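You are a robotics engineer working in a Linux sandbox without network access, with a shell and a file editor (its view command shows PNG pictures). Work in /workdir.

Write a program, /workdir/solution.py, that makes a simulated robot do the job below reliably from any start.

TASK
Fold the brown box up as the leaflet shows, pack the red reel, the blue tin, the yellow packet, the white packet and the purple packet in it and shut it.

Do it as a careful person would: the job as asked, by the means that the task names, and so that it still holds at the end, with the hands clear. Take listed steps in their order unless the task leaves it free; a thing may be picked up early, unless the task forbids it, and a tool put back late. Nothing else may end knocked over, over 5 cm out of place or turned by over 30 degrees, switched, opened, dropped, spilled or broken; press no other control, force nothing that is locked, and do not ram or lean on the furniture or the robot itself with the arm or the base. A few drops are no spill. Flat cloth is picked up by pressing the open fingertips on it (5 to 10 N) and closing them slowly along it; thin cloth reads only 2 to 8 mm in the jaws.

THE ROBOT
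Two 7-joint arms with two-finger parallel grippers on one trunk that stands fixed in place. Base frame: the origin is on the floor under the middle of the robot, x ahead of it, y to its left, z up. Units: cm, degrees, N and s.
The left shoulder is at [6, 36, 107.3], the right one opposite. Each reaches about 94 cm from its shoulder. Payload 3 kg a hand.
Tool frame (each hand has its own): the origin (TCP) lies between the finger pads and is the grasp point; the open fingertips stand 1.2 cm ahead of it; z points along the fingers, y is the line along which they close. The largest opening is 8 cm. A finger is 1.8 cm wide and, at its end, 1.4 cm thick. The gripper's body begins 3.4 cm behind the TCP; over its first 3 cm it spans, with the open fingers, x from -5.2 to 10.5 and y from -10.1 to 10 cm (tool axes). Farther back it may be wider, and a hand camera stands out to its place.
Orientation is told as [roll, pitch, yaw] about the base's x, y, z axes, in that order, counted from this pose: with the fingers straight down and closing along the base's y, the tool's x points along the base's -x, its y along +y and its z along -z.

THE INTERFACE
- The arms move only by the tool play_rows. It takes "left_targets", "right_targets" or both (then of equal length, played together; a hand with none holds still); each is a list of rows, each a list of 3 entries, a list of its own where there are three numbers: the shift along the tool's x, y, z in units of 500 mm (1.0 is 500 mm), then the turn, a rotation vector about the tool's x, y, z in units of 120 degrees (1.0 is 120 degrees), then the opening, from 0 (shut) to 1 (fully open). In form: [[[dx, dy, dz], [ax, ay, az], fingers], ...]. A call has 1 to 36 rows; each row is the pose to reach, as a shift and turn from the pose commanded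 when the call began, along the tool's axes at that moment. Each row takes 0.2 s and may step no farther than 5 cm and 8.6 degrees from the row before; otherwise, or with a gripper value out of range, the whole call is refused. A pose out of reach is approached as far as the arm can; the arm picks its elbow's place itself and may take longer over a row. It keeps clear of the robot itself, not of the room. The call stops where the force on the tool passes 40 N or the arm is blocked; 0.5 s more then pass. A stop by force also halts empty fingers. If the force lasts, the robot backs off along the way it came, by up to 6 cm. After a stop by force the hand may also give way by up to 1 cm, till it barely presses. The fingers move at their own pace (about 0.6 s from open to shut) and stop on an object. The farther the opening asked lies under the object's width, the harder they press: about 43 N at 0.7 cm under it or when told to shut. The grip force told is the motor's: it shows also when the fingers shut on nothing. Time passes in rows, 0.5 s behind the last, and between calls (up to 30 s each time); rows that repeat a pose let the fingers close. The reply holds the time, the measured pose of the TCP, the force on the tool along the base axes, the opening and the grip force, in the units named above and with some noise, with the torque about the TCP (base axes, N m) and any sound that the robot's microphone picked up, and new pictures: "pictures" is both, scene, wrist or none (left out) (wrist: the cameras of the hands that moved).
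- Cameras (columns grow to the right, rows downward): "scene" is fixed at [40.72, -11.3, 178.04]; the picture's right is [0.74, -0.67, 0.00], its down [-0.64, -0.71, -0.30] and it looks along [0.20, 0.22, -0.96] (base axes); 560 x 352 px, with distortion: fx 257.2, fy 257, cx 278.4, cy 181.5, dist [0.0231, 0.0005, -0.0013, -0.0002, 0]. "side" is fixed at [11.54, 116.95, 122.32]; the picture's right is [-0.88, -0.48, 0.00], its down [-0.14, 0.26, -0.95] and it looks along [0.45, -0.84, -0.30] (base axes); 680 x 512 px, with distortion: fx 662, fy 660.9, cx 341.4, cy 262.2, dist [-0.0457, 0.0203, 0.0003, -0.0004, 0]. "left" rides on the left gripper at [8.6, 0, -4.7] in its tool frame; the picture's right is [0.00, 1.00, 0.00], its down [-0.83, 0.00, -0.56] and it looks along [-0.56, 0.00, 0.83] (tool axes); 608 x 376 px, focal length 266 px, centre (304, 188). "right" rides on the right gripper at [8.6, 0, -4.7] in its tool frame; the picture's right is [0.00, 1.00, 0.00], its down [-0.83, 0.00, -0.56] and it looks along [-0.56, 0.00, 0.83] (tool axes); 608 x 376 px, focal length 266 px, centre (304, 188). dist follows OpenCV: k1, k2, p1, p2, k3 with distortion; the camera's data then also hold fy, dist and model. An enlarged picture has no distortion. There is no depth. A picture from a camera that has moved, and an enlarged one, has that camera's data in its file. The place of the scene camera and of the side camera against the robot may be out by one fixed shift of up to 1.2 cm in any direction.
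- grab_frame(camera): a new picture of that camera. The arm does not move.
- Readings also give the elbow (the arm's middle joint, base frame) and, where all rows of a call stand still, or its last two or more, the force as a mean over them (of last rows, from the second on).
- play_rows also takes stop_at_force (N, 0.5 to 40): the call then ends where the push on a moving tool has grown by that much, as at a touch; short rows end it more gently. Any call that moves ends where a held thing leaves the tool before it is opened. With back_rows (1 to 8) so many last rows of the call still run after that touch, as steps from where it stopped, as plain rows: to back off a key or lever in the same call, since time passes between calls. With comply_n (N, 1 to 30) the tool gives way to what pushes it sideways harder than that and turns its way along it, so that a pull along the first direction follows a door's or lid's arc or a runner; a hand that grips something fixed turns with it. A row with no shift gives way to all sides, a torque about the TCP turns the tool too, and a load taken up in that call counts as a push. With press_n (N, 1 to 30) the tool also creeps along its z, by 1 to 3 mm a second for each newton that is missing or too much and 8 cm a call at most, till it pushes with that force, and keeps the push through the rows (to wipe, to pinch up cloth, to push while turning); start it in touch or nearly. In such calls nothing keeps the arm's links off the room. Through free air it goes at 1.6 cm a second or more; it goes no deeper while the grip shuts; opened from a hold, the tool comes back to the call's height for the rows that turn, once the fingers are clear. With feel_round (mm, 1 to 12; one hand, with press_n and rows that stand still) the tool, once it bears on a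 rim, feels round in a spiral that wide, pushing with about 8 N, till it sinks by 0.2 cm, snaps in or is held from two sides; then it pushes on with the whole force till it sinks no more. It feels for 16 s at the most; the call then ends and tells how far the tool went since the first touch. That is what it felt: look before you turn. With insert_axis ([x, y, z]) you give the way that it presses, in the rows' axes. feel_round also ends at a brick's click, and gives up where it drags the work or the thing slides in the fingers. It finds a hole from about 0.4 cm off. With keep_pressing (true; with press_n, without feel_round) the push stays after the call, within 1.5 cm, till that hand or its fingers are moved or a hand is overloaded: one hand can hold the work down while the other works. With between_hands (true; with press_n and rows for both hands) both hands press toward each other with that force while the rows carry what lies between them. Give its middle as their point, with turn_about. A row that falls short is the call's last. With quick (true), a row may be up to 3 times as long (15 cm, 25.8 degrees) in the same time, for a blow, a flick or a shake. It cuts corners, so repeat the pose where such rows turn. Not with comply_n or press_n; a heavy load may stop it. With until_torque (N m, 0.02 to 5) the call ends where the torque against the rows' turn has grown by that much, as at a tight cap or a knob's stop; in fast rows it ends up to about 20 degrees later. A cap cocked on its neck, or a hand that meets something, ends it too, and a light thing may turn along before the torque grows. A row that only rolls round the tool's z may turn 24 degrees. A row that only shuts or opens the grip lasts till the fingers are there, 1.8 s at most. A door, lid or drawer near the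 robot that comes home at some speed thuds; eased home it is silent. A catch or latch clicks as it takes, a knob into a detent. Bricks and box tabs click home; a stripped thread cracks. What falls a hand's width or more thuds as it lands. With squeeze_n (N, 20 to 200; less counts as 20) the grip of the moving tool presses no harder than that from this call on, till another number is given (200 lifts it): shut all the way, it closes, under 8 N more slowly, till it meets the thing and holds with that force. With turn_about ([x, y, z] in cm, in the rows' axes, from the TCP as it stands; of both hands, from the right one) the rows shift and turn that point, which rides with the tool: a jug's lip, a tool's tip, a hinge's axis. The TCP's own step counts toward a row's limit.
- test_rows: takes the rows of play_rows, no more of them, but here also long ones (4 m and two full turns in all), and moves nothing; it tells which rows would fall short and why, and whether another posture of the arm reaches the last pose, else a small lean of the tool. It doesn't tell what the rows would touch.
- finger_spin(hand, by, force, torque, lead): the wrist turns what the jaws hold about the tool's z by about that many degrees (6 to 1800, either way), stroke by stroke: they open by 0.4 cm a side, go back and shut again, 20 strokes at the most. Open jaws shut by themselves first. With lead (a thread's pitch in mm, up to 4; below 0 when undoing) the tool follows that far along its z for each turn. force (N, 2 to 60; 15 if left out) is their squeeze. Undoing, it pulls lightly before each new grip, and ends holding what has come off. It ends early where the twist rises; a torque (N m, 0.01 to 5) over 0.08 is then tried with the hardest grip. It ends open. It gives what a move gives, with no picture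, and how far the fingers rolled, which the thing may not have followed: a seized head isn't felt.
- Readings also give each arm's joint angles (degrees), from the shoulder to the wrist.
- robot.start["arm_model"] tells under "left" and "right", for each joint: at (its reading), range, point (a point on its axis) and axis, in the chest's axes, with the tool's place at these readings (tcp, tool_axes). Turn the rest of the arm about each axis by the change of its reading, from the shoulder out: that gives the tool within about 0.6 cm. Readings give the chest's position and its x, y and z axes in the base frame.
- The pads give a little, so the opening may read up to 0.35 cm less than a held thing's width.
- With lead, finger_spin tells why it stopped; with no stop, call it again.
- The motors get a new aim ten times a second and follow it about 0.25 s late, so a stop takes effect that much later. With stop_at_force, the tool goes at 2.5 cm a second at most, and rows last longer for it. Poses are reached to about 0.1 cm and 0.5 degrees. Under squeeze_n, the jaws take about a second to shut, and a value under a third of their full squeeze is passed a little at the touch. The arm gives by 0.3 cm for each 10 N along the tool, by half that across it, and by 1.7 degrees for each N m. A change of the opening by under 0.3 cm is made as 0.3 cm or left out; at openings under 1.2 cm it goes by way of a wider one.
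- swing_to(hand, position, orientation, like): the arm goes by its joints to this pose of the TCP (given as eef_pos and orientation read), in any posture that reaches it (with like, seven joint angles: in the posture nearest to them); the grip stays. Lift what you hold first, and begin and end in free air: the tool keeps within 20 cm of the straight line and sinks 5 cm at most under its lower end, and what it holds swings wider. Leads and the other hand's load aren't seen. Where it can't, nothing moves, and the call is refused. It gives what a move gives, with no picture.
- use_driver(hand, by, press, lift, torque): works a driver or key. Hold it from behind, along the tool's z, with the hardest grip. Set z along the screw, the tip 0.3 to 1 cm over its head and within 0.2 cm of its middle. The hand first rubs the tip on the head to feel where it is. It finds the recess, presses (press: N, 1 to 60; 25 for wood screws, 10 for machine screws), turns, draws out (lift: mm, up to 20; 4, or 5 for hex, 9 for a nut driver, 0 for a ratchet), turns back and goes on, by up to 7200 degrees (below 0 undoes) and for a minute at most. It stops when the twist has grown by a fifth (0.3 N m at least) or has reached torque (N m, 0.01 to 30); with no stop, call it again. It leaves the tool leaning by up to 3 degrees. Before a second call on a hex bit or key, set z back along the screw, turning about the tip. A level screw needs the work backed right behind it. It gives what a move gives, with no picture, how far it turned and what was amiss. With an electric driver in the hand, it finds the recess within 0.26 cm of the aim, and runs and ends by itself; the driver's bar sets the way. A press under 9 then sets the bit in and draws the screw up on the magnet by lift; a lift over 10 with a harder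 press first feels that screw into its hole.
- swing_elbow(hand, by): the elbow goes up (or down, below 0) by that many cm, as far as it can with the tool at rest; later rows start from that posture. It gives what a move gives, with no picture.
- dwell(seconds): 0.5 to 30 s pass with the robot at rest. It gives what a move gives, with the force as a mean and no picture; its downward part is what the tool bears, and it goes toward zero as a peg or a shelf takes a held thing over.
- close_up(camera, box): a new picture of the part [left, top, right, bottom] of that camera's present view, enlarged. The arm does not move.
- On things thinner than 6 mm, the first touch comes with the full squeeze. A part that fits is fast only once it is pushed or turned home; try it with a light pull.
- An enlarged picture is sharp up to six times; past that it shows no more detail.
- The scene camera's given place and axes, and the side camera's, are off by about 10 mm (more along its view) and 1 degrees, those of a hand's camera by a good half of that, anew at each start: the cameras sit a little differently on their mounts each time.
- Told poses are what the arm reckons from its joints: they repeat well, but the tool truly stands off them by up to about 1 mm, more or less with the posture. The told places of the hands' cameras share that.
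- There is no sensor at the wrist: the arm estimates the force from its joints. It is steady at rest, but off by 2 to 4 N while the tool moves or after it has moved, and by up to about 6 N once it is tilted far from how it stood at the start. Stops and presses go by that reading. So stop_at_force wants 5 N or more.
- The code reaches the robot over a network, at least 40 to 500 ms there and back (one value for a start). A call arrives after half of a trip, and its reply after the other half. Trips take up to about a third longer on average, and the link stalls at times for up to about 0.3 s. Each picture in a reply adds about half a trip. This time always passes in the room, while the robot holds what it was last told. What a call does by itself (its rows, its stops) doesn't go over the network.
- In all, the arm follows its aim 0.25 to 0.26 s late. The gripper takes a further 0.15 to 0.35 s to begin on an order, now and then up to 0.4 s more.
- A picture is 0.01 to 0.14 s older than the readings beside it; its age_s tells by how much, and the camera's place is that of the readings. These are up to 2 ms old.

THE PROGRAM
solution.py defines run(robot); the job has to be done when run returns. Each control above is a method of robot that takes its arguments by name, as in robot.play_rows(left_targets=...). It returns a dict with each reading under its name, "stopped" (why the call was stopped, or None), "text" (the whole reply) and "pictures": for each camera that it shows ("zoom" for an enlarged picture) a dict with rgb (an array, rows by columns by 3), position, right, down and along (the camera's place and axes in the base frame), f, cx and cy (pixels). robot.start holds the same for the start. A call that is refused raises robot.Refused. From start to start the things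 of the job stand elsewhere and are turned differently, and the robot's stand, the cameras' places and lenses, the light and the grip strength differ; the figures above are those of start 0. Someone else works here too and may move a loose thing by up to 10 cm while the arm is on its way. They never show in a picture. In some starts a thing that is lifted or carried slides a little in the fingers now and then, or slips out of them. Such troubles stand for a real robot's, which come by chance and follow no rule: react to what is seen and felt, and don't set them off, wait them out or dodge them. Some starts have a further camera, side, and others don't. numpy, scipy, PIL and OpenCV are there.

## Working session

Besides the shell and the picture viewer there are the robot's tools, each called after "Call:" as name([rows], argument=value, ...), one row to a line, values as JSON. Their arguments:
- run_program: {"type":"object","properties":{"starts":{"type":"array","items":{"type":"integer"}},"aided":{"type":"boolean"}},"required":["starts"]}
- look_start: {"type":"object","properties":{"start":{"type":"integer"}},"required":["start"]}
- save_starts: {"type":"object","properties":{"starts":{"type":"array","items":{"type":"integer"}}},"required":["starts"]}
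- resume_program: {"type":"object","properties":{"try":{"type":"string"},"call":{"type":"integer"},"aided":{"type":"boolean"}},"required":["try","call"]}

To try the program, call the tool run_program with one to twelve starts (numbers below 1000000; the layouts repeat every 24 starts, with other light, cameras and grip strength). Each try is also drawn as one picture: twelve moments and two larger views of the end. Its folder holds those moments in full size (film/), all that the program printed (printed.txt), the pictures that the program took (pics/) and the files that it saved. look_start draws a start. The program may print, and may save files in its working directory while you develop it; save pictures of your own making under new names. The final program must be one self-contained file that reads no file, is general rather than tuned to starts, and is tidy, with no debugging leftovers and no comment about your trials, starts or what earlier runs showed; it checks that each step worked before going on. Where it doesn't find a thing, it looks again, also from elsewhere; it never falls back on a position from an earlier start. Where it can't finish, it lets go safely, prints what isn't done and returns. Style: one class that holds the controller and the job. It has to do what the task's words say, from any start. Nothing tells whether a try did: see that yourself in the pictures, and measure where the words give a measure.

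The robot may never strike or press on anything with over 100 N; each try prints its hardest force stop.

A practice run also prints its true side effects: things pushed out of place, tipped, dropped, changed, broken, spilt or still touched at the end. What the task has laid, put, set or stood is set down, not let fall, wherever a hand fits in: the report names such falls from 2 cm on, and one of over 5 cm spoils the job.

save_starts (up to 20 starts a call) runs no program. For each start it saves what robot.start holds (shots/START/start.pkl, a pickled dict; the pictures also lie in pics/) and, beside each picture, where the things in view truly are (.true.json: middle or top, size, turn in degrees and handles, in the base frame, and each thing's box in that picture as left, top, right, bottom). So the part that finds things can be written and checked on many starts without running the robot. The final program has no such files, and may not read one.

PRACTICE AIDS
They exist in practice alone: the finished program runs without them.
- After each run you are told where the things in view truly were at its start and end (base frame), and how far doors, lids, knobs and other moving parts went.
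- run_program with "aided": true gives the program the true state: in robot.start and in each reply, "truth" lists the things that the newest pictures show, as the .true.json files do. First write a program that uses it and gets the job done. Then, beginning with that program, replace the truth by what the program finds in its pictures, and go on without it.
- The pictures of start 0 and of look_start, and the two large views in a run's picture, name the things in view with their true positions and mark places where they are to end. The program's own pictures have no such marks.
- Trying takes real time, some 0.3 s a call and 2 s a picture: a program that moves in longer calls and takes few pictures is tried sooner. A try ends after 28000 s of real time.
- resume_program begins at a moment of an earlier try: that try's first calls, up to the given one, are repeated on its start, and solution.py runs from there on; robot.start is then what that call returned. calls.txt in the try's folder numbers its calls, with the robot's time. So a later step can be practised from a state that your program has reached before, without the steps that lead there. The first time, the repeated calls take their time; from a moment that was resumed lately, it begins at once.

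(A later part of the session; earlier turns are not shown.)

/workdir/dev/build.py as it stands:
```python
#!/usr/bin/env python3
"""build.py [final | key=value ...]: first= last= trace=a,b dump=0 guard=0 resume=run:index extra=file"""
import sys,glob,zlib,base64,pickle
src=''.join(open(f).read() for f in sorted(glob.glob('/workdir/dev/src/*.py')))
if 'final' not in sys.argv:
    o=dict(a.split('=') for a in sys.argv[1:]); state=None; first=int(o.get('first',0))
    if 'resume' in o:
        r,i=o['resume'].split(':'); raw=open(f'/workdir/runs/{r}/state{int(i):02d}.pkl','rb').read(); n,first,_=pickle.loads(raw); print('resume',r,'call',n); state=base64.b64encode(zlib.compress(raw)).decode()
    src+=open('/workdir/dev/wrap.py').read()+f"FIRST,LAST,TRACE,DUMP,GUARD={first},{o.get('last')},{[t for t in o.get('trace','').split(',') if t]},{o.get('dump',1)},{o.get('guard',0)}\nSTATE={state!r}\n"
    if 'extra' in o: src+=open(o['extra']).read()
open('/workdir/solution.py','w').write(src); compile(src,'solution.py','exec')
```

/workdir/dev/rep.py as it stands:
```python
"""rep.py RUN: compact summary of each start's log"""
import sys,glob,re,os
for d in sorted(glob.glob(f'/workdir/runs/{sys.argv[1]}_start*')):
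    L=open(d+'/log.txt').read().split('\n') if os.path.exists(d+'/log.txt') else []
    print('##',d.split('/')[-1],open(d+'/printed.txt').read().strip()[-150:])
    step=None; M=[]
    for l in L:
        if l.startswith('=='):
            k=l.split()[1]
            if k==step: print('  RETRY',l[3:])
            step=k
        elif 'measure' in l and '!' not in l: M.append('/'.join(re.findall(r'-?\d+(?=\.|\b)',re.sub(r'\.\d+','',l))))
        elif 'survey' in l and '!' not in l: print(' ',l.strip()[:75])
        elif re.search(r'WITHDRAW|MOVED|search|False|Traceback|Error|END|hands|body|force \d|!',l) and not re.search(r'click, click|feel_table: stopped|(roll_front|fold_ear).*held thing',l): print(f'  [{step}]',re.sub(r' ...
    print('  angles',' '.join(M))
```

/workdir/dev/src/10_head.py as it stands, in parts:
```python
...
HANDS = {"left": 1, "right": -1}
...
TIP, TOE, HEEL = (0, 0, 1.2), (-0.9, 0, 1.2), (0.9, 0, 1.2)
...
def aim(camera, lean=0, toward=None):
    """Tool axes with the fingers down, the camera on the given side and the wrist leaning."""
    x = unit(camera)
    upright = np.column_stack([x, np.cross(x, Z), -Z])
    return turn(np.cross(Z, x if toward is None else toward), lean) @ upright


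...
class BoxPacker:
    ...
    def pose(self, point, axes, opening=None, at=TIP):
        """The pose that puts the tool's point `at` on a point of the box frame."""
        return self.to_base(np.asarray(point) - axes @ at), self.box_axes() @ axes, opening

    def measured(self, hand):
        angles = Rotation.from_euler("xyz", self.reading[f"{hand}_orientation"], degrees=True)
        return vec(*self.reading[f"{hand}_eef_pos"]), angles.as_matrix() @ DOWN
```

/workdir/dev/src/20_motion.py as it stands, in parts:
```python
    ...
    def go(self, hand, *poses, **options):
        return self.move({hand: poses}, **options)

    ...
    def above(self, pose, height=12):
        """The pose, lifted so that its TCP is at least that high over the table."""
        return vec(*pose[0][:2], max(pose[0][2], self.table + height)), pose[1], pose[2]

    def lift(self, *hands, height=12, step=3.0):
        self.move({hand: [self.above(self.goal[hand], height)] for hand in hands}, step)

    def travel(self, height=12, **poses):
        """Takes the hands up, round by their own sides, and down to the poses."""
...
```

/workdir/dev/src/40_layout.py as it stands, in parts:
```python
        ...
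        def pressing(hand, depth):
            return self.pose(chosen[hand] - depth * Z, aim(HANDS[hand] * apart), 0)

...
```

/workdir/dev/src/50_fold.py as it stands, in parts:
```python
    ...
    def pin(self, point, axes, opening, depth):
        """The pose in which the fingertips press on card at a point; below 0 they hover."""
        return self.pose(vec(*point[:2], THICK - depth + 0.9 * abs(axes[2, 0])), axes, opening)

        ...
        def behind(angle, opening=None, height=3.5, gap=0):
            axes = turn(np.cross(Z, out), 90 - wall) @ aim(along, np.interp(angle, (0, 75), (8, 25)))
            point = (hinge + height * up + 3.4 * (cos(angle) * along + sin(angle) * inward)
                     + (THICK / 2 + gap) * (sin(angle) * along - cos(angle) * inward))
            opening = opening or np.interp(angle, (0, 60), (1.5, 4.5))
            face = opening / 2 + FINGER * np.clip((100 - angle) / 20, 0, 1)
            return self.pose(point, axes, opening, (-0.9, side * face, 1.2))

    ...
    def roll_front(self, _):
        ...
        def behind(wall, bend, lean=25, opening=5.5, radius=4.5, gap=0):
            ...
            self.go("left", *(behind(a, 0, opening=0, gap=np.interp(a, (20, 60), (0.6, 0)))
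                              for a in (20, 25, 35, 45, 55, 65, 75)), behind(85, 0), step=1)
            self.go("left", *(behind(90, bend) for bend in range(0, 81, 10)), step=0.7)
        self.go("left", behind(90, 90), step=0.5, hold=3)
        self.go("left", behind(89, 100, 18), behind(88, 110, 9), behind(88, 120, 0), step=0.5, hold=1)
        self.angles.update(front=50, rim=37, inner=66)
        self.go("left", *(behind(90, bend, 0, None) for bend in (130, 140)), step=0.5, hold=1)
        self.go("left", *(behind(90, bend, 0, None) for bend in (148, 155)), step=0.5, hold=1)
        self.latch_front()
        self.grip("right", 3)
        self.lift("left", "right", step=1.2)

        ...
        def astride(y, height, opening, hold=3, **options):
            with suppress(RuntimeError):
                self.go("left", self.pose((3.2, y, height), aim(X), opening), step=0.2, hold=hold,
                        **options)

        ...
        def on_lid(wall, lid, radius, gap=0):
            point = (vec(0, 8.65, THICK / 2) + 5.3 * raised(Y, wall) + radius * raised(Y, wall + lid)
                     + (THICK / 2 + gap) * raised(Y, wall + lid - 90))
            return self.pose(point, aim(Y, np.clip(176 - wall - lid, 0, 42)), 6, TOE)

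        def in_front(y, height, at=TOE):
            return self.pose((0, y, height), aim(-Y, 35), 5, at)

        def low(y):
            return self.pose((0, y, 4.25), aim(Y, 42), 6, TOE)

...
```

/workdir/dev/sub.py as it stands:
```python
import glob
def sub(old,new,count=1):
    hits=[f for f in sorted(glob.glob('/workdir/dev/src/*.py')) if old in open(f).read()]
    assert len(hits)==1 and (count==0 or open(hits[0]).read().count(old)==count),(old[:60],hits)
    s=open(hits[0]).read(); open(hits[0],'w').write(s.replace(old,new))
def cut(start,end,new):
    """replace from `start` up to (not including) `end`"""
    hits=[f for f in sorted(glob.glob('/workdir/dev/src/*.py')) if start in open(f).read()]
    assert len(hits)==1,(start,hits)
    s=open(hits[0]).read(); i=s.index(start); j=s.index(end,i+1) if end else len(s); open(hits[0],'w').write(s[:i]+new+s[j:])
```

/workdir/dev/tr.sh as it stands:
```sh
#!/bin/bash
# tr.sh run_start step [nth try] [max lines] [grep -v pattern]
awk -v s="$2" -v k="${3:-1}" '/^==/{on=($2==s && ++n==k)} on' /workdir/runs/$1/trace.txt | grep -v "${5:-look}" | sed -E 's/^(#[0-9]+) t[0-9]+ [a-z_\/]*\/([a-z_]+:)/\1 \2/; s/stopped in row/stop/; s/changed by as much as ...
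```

```bash
cd /workdir && dev/tr.sh 071_start27 8 1 42 | tail -10 | cut -c1-130; for s in 25 32; do echo; dev/tr.sh 071_start$s 8 1 60 | grep -A40 "roll_front:1094" | grep -v "lift\|travel" | sed -E 's/ B5[0-9.,-]*//; s/ e[0-9-]+//g; s/latch_front/l/' | cut -c1-110; done; dev/tr.sh 071_start25 3 1 14 | grep "crease\|wait"
```

```text
#239 t587 latch_front:1118 L(3.2,-8.2,1.0) F8,-3,30 w3.0 e8 B50.8,2.2,74.1,179,0 InWa=73 WaTo=90
#240 t590 latch_front:1119 L(3.3,-8.2,1.5) F0,1,0 w3.0 e8 B50.8,2.2,74.2,179,0 InWa=77 WaTo=84
#241 t593 latch_front:1114 L(3.3,-8.4,1.5) F4,-1,2 w1.3 e8 FrWa=90 InWa=105 WaTo=69
#242 t596 latch_front:1115 L(3.2,-8.5,1.1) F4,-9,21 w0.9 e8 B50.8,2.1,74.1,179,0 InWa=100 WaTo=80 ! heard: click, click
#243 grip:1116 L(3.2,-8.4,1.1) F-1,0,1 w3.0 e8 B50.8,2.1,74.2,179,0 
#244 t601 latch_front:1117 L(3.2,-8.3,1.6) F-1,1,2 w3.0 e8 InWa=97 WaTo=82
#245 t604 latch_front:1118 L(3.2,-8.1,1.0) F8,-3,30 w3.0 e8 B50.8,2.1,74.1,179,0 InWa=90 WaTo=90
#246 t608 latch_front:1119 L(3.3,-8.3,1.5) F-1,0,-1 w3.0 e8 
#247 t610 grip:1097 R(-10.3,6.3,1.1) F0,1,1 w3.0 e44 B50.7,2.1,74.1,179,0 
#248 t613 lift:1098 L(3.3,-8.3,10.7) F0,-1,1 w3.0 e6 R(-10.2,6.4,10.8) F-1,1,2 w3.0 e43 

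#261 t656 roll_front:1094 L(3.1,-7.4,4.0) F3,-3,11 w3.0 FrWa=89 InWa=29 WaTo=98
#262 t658 roll_front:1095 L(3.1,-7.6,3.5) F2,0,10 w2.2 InWa=48
#263 t661 l:1108 L(3.1,-7.7,2.5) F2,-1,21 w2.1 InWa=60
#264 t664 l:1109 L(3.1,-7.4,1.0) F0,2,16 w2.6 
#265 t666 l:1110 L(3.0,-7.4,1.0) F3,-2,24 w2.6 InWa=62
#266 wait:1111 L(3.0,-7.4,1.0) F3,-2,24 w2.6 R(-10.3,6.3,1.2) F-1,2,10 w0.3 
#267 t674 l:1112 L(3.3,-7.5,1.6) F1,0,1 w2.7 InWa=60
#268 t677 l:1114 L(3.2,-8.1,1.5) F-1,3,2 w2.1 InWa=78 WaTo=86
#269 t681 l:1115 L(3.1,-8.1,1.5) F8,-1,28 w2.0 InWa=81 WaTo=84
#270 grip:1116 L(3.1,-8.1,1.5) F1,2,1 w3.0 InWa=79 WaTo=81
#271 t687 l:1117 L(3.2,-8.2,1.6) F0,2,1 w3.0 InWa=74 WaTo=87
#272 t690 l:1118 L(3.2,-8.2,1.0) F10,-4,28 w3.0 WaTo=89
#273 t693 l:1119 L(3.2,-8.2,1.6) F0,2,1 w3.0 WaTo=87
#274 t696 l:1114 L(3.3,-8.3,1.5) F2,-1,3 w1.8 InWa=91 WaTo=78
#275 t699 l:1115 L(3.2,-8.3,1.4) F8,-5,28 w1.6 FrWa=90 InWa=98 WaTo=72
#276 grip:1116 L(3.3,-8.4,1.4) F0,0,0 w3.0 InWa=109 WaTo=70
#277 t706 l:1117 L(3.3,-8.3,1.6) F-1,2,-1 w3.0 FrWa=89 InWa=82 WaTo=81
#278 t709 l:1118 L(3.2,-8.2,1.0) F9,-5,28 w3.0 InWa=79 WaTo=86
#279 t712 l:1119 L(3.2,-8.3,1.6) F0,2,0 w3.0 InWa=82 WaTo=82
#280 t716 l:1114 L(3.3,-8.4,1.4) F1,-3,5 w1.0 FrWa=90 InWa=109 WaTo=69
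#281 t718 l:1115 L(3.2,-8.4,1.2) F8,-6,23 w0.9 InWa=100 WaTo=80 ! heard: click, click
#282 grip:1116 L(3.2,-8.4,1.2) F0,0,1 w3.0 
#283 t724 l:1117 L(3.3,-8.3,1.6) F-1,1,0 w3.0 InWa=98
#284 t728 l:1118 L(3.2,-8.1,1.0) F10,-2,26 w3.0 InWa=90 WaTo=89
#285 t731 l:1119 L(3.3,-8.3,1.6) F0,1,1 w3.0 
#286 t734 grip:1097 R(-10.2,6.2,1.1) F1,0,1 w3.0 

#353 t818 roll_front:1094 L(3.1,-7.3,4.1) F1,-6,14 w2.9 FrWa=90 InWa=24 WaTo=98
#354 t820 roll_front:1095 L(3.1,-7.6,3.6) F0,-3,13 w2.2 InWa=45
#355 t823 l:1108 L(3.1,-7.7,2.2) F1,-4,15 w2.2 InWa=60
#356 t826 l:1109 L(3.1,-7.5,0.9) F3,-2,17 w2.9 InWa=62 WaTo=96
#357 t828 l:1110 L(3.1,-7.5,0.9) F4,-7,25 w2.9 
#358 wait:1111 L(3.1,-7.5,0.9) F4,-7,25 w2.9 R(-10.5,6.2,1.2) F-2,1,10 w0.3 
#359 t836 l:1112 L(3.2,-7.4,1.7) F-2,-1,0 w2.8 FrWa=89 InWa=59 lSi=91
#360 t839 l:1114 L(3.1,-8.0,1.6) F-3,5,2 w2.1 InWa=74 WaTo=89
#361 t842 l:1115 L(3.1,-8.1,1.5) F4,0,27 w2.1 
#362 grip:1116 L(3.1,-8.2,1.5) F-2,2,1 w3.1 InWa=80 WaTo=80
#363 t849 l:1117 L(3.2,-8.2,1.7) F0,1,0 w3.1 InWa=73 WaTo=87
#364 t852 l:1118 L(3.2,-8.1,0.9) F5,-4,27 w3.0 WaTo=91
#365 t855 l:1119 L(3.2,-8.2,1.8) F-1,3,1 w3.1 WaTo=87
#366 t858 l:1114 L(3.2,-8.2,1.6) F2,2,6 w1.8 InWa=88 WaTo=80
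#367 t861 l:1115 L(3.2,-8.2,1.4) F5,-3,26 w1.7 InWa=93 WaTo=76
#368 grip:1116 L(3.2,-8.2,1.4) F-2,-1,2 w3.0 InWa=100 lSi=90 WaTo=72
#369 t867 l:1117 L(3.2,-8.3,1.8) F-2,-1,1 w3.0 
#370 t870 l:1118 L(3.2,-8.0,1.0) F4,-2,25 w3.0 InWa=75 WaTo=89
#371 t874 l:1119 L(3.2,-8.2,1.8) F-2,1,1 w3.0 InWa=78 WaTo=83
#372 t877 l:1114 L(3.2,-8.3,1.7) F-2,-1,6 w1.2 InWa=105 WaTo=70
#373 t880 l:1115 L(3.1,-8.4,1.2) F2,-8,22 w0.9 InWa=100 WaTo=80 ! heard: click, click
#374 grip:1116 L(3.1,-8.4,1.2) F-1,-3,2 w3.0 
#375 t885 l:1117 L(3.2,-8.2,1.8) F-1,-1,0 w3.0 InWa=98
#376 t888 l:1118 L(3.1,-8.1,0.9) F5,-4,25 w3.0 FrWa=90 InWa=90 WaTo=89
#377 t892 l:1119 L(3.2,-8.2,1.7) F-1,-2,0 w3.0 
#378 t895 grip:1097 R(-10.5,6.1,1.2) F0,1,0 w3.0 
#104 t282 crease:993 R(-4.5,1.0,0.3) F2,4,19 w8.0 e51 B55.6,1.6,74.1,-180,0 
#105 t290 crease:994 L(8.0,0.1,3.3) F2,0,4 w3.1 e35 B55.7,1.7,74.1,180,0 rBaEa=-4 rSi=131
#106 t292 crease:994 L(6.8,0.2,2.5) F14,-1,4 w3.1 e36 B56.0,1.6,74.1,-180,0 rBaEa=-21 rFrEa=-21 rSi=144
#107 t293 crease:996 L(6.5,0.2,2.4) F21,1,9 w3.1 e36 B56.2,1.6,74.1,180,0 rBaEa=-29 rFrEa=-29 rSi=147
#108 wait:997 L(6.3,0.2,2.3) F18,2,7 w3.1 e36 R(-5.1,1.0,0.3) F-10,0,16 w8.0 e51 rBaEa=-41 rFrEa=-41 rSi=150
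#109 t302 crease:999 L(12.3,0.1,3.9) F0,0,1 w3.1 e34 B56.1,1.6,74.1,180,0 rBaEa=-19 rFrEa=-19 rSi=88
#110 t305 crease:1001 L(13.0,0.1,11.0) F0,1,-1 w3.1 e27 R(-4.5,1.0,10.8) F1,-3,-1 w8.0 e50 B55.8,1.6,74.1,180,0 
```

```bash
cd /workdir && cat > /tmp/ed.py <<'EOF'
import sys; sys.path.insert(0,'/workdir/dev')
from sub import sub,cut
sub("        if top > 145:\n","        if top > 160:\n")
sub("np.interp(angle, (0, 75), (8, 25))","np.interp(angle, (0, 75), (14, 25))")
sub('''        self.travel(**{push: self.above(behind(0, gap=1.2), 10), hold: pin(-0.7)})
        self.go(hold, pin(0.8), step=0.4, hold=1)
        self.go(push, behind(0, gap=1.2))
''','''        ready = behind(-18, gap=1.8)
        self.travel(**{push: self.above(ready, 9), hold: pin(-0.5)})
        self.go(hold, pin(0.7), step=PRESSING, hold=1)
        self.go(push, ready, step=0.8)
''')
sub('self.go("right", pin(1.3), step=0.4, hold=1)','self.go("right", pin(1.3), step=PRESSING, hold=1)')
sub('self.go(hold, pin(0.95), step=0.4, hold=1)','self.go(hold, pin(0.95), step=PRESSING, hold=1)')
sub('[pressing(hand, 0.45)] for hand in HANDS}, step=0.4, hold=1)','[pressing(hand, 0.45)] for hand in HANDS}, step=PRESSING, hold=1)')
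sub("CELL = 0.25\n","CELL = 0.25\n# The length of a row that ends in a touch.\nPRESSING = 0.18\n")
sub('''            for hand in paths:
                self.goal[hand] = (*self.measured(hand), self.goal[hand][2])
''','''            self.take_stand(*(HANDS if "commanded pose" in reply["text"] else paths))
''')
sub('''    def relative(self, hand, pose):''','''    def take_stand(self, *hands):
        """Counts further moves from where the hands really are."""
        for hand in hands:
            self.goal[hand] = (*self.measured(hand), self.goal[hand][2])

    def relative(self, hand, pose):''')
sub('''orientation=orientation.tolist())
        self.goal[hand] = (*self.measured(hand), self.goal[hand][2])
''','''orientation=orientation.tolist())
        self.take_stand(hand)
''')
sub('''                self.lift(hand, step=1.5)
        self.carrying = None
''','''                self.lift(hand, step=1.5)
                self.take_stand(hand)
        self.carrying = None
''')
sub("        for _ in range(4):\n            astride(-8.33","        for _ in range(7):\n            astride(-8.33")
cut("        def low(y):","        self.go(\"right\", on_lid(90, 42, 3.5)",'''        def beneath(y, height):
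            return self.pose((0, y, height), aim(Y, 42), 6, TOE)

        self.travel(left=in_front(-10.5, 5), right=beneath(31, 5.5))
        self.go("left", in_front(-8.8, 5), step=0.4)
        self.go("right", *(beneath(y, z) for y, z in ((22, 5.5), (18.5, 7.7), (14, 9.5), (10, 10.2))),
                step=1.2)
        self.go("right", on_lid(90, 5, 4.5), on_lid(90, 25, 3.5), step=0.5, hold=1)
''')
EOF
python3 /tmp/ed.py && dev/tr.sh 065_start9 20 1 3 2>/dev/null; dev/tr.sh 071_start27 18 1 14 | tail -6; python3 dev/build.py dump=1 resume=071_start27:18
```

```text
#454 t1157 shut:1167 R(-0.2,8.0,7.5) F0,22,2 w6.0 e39 B50.8,2.3,75.5,-180,9 lBaEa=111 rBaEa=112 rFrEa=91
#455 t1159 shut:1168 R(-0.2,7.4,6.9) F-1,0,1 w6.0 e17 B50.5,3.7,74.2,-180,0 lBaEa=105 Li=12 rBaEa=104 ! stop 5 (right hand): passed its limit at 42 N 
#459 grip:1278 L(-0.4,-11.1,4.3) F-1,-2,-1 w8.0 e34 B50.6,3.5,74.2,-180,0 
#460 lift:1279 L(-0.3,-11.0,10.9) F-1,-1,-1 w8.0 e30 B50.6,4.5,74.1,-180,0 lBaEa=95 Li=7 rBaEa=93
#461 grip:1278 R(-0.2,7.6,6.9) F-1,1,1 w8.0 e17 
#462 lift:1279 R(-0.3,7.7,10.9) F-1,1,2 w8.0 e14 B50.6,4.6,74.1,-180,0 BaWa=89
resume 071_start27 call 446
```

Call:
resume_program(try="071_start27", call=446, aided=true)

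```text
start 27: the program ran to its end; ended at 1216 s after 31 calls; force stops 0; side effects: none; picture: runs/072_start27/film.png
truly, at the start (base frame, cm): brown box middle [62.9, 11.7, 74.1], turned 154.0 degrees; red reel middle [63.2, 49.9, 74.9], turned -84.0 degrees; brown box inside top [62.9, 11.5, 74.3], turned 154.0 degrees; blue tin middle [52.9, 36.6, 74.9], turned -113.0 degrees; yellow packet middle [83.8, 41.9, 74.9], turned -116.0 degrees; white packet middle [67.5, -44.6, 74.8], turned 16.0 degrees; purple packet middle [67.7, -23.5, 74.9], turned -171.0 degrees; brown box right front ear middle [56.3, 27.4, 74.1], turned to -0.0 degrees (shut 90.0, open 0.0); brown box left lid wing middle [63.8, -13.7, 74.1], turned to 0.0 degrees (shut 90.0, open 0.0); brown box left back ear middle [69.6, -4.0, 74.1], turned to 0.0 degrees (shut 90.0, open 0.0); brown box inner wall middle [70.4, 27.2, 74.1], turned to -0.0 degrees (shut 90.0, open 0.0); brown box wall top middle [69.1, 24.6, 74.1], turned to -0.0 degrees (shut 90.0, open 0.0); brown box lid middle [53.4, -8.3, 74.1], turned to -0.0 degrees (shut 90.0, open 0.0); brown box front wall middle [67.8, 21.9, 74.1], turned to -0.0 degrees (shut 90.0, open 0.0); brown box right side middle [51.4, 17.2, 74.1], turned to 0.0 degrees (shut 90.0, open 0.0); brown box lid flap middle [48.9, -17.6, 74.1], turned to 0.0 degrees (shut 90.0, open 0.0)
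truly, at the end (base frame, cm): brown box middle [58.2, 3.5, 74.1], turned -180.0 degrees; red reel middle [62.6, -0.8, 75.2], turned -124.0 degrees; brown box inside top [58.2, 3.3, 74.3], turned -180.0 degrees; blue tin middle [54.3, -0.7, 75.2], turned -153.0 degrees; yellow packet middle [53.2, 6.0, 75.2], turned -90.0 degrees; white packet middle [58.7, 5.1, 75.1], turned 89.0 degrees; purple packet middle [63.7, 6.2, 75.2], turned -89.0 degrees; brown box wall top middle [58.1, 11.8, 79.4], turned to 91.5 degrees (shut 90.0, open 0.0); brown box lid flap middle [58.2, 11.0, 77.6], turned to 88.4 degrees (shut 90.0, open 0.0); brown box front wall middle [58.1, 12.1, 76.8], turned to 89.5 degrees (shut 90.0, open 0.0); brown box inner wall middle [58.2, 11.4, 76.8], turned to 87.7 degrees (shut 90.0, open 0.0); brown box left front ear middle [65.4, 11.8, 76.8], turned to 89.6 degrees (shut 90.0, open 0.0); brown box right front ear middle [50.9, 11.8, 76.8], turned to 89.6 degrees (shut 90.0, open 0.0); brown box lid middle [58.2, 2.7, 79.6], turned to 91.2 degrees (shut 90.0, open 0.0); brown box left lid wing middle [67.7, 3.2, 77.6], turned to 95.8 degrees (shut 90.0, open 0.0); brown box left side middle [68.3, 3.5, 76.8], turned to 90.1 degrees (shut 90.0, open 0.0)
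truly, parts that move: brown box right front ear turns from 90 (shut) to 0 (open) degrees: -0 at the start, -28.9 to 147.4 on the way, 89.6 at the end; brown box left lid wing turns from 90 (shut) to 0 (open) degrees: 0 at the start, 0 to 162 on the way, 95.8 at the end; brown box left back ear turns from 90 (shut) to 0 (open) degrees: 0 at the start, -43.4 to 161.9 on the way, 91.1 at the end; brown box inner wall turns from 90 (shut) to 0 (open) degrees: -0 at the start, -0 to 105 on the way, 87.7 at the end; brown box wall top turns from 90 (shut) to 0 (open) degrees: -0 at the start, -0 to 98.5 on the way, 91.5 at the end; brown box lid turns from 90 (shut) to 0 (open) degrees: -0 at the start, -1.8 to 91.8 on the way, 91.2 at the end; brown box front wall turns from 90 (shut) to 0 (open) degrees: -0 at the start, -0.7 to 90.7 on the way, 89.5 at the end; brown box right side turns from 90 (shut) to 0 (open) degrees: 0 at the start, 0 to 147.1 on the way, 89.8 at the end
The box is folded, packed and shut.
```

```bash
cd /workdir; dev/tr.sh 072_start27 18 1 30; dev/tr.sh 072_start27 19 1 30; tail -5 runs/072_start27/log.txt
```

```text
== 18 shut the box
#447 t1138 travel:322 L(0.0,-11.3,11.0) F0,-1,0 w5.2 e61 R(-0.0,31.6,11.1) F-1,0,2 w6.1 e60 B50.7,2.0,74.1,180,0 FrWa=90 InWa=88 lFrEa=90 lLiWi=96 LiFl=78 rFrEa=90 rLiWi=95 WaTo=92
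#448 swing:368 L(0.0,-11.3,11.0) F0,-1,1 w5.2 e30 
#449 swing:368 R(0.0,31.7,11.1) F-1,0,1 w6.1 e31 
#450 t1146 travel:329 L(0.0,-11.2,4.5) F-1,0,1 w5.2 e35 R(0.0,31.6,4.9) F-1,-1,1 w6.1 e35 lSi=90 rSi=90
#451 t1148 shut:1171 L(-0.1,-9.5,4.5) F1,-2,0 w5.2 e34 B50.7,1.9,74.1,180,0 
#452 t1153 shut:1172 R(0.1,10.6,9.7) F0,1,1 w6.1 e38 B50.7,1.9,74.1,-180,0 BaWa=82 Li=4
#453 t1156 shut:1174 R(-0.0,8.1,8.2) F0,5,2 w6.1 e39 B50.7,2.1,74.1,-180,0 BaWa=91 lBaEa=95 Li=19 rBaEa=94
#454 t1157 shut:1175 R(-0.0,7.1,7.7) F0,4,4 w6.1 e40 Li=37
#455 t1159 shut:1176 R(0.0,5.8,7.0) F-1,3,3 w6.1 e12 B50.6,2.0,74.1,-180,0 Li=66
#456 t1163 shut:1177 L(-0.1,-7.7,8.1) F1,-4,0 w4.9 e33 LiFl=106 rBaEa=92
#457 t1165 shut:1178 L(-0.1,-8.2,6.7) F0,-3,1 w4.9 e33 R(0.0,5.4,6.5) F0,2,4 w6.1 e6 B50.7,2.1,74.1,-180,0 Li=76 LiFl=104
#458 t1167 shut:1179 L(0.0,-11.7,8.5) F0,0,-1 w4.9 e32 LiFl=97
#459 t1170 shut:1180 R(0.0,3.5,5.5) F1,3,7 w6.1 e3 B50.6,3.4,74.1,-179,0 Li=92 LiFl=88
#460 t1176 shut:1182 L(-0.1,-5.3,5.6) F-1,-1,3 w4.9 e34 
#461 t1183 wait:1183 L(-0.1,-5.3,5.6) F-1,-1,3 w4.9 e34 R(0.0,3.5,5.5) F0,2,7 w6.1 e3 
#462 t1185 lift:1184 L(-0.0,-5.3,13.0) F-1,-2,-3 w4.9 e29 R(0.0,3.5,13.0) F-1,1,1 w6.1 e3 BaWa=88 lBaEa=91 rBaEa=91
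== 19 push the box onto the table
#469 t1201 travel:322 L(12.9,0.1,10.8) F0,-1,2 w7.8 e13 
#470 t1203 travel:329 L(12.9,0.1,2.5) F0,0,1 w7.8 e17 
#471 t1206 push_on:1318 L(3.8,0.1,2.5) F1,-2,1 w7.8 e20 B58.2,3.5,74.1,-180,0 
#472 t1208 push_on:1319 L(5.9,0.1,2.5) F-1,0,0 w7.8 e19 
#473 t1210 lift:1320 L(5.8,0.1,10.8) F0,1,0 w7.8 e17 
  #468 t1194 look [ 50.66   3.38 180.6 ] n[415, 415] [50.6, 3.4, 74.1] -179.0 0 BaWa=88 FrWa=90 InWa=88 lBaEa=91 lFrEa=90 lLiWi=96 lSi=90 Li=91 LiFl=88 rBaEa=91 rFrEa=90 rLiWi=95 rSi=90 WaTo=92
   measure lid 92 91.3
== 19 push the box onto the table (call 468, t 1194)
  #477 t1214 look [ 58.24   3.45 180.2 ] n[378, 378] [58.2, 3.5, 74.1] -180.0 0 
END call 477 t 1214
```

View /workdir/runs/072_start27/film.png

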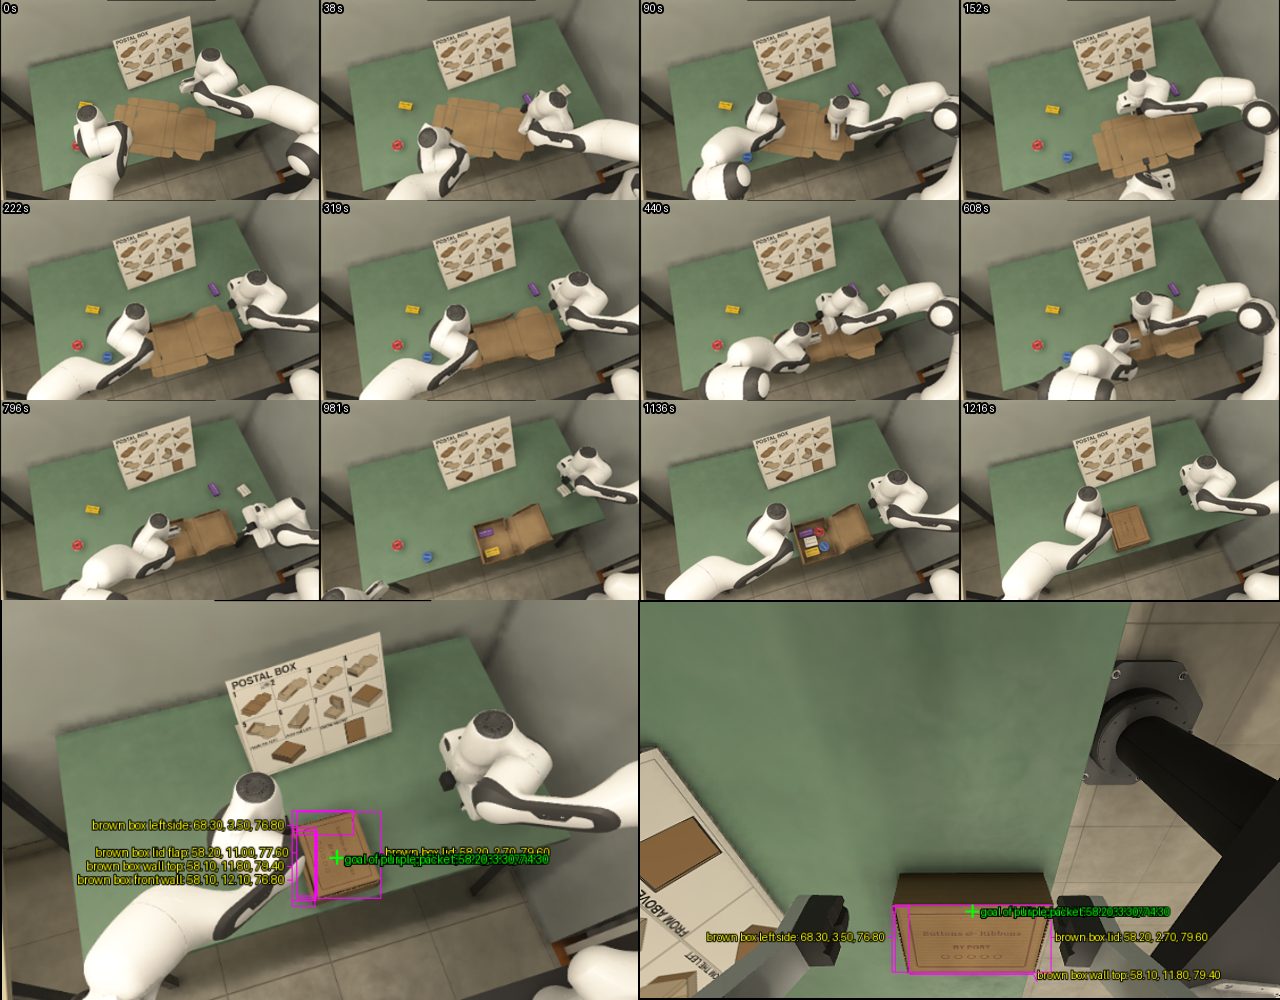

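```bash
cd /workdir && python3 dev/build.py dump=1 && sed -i "s/elif re.search(r'WITHDRAW/elif 'MOVED' in l and 'bend_far' in l or 'put: stopped' in l: pass\n        elif re.search(r'WITHDRAW/" dev/rep.py
```

```text
(no output)
```

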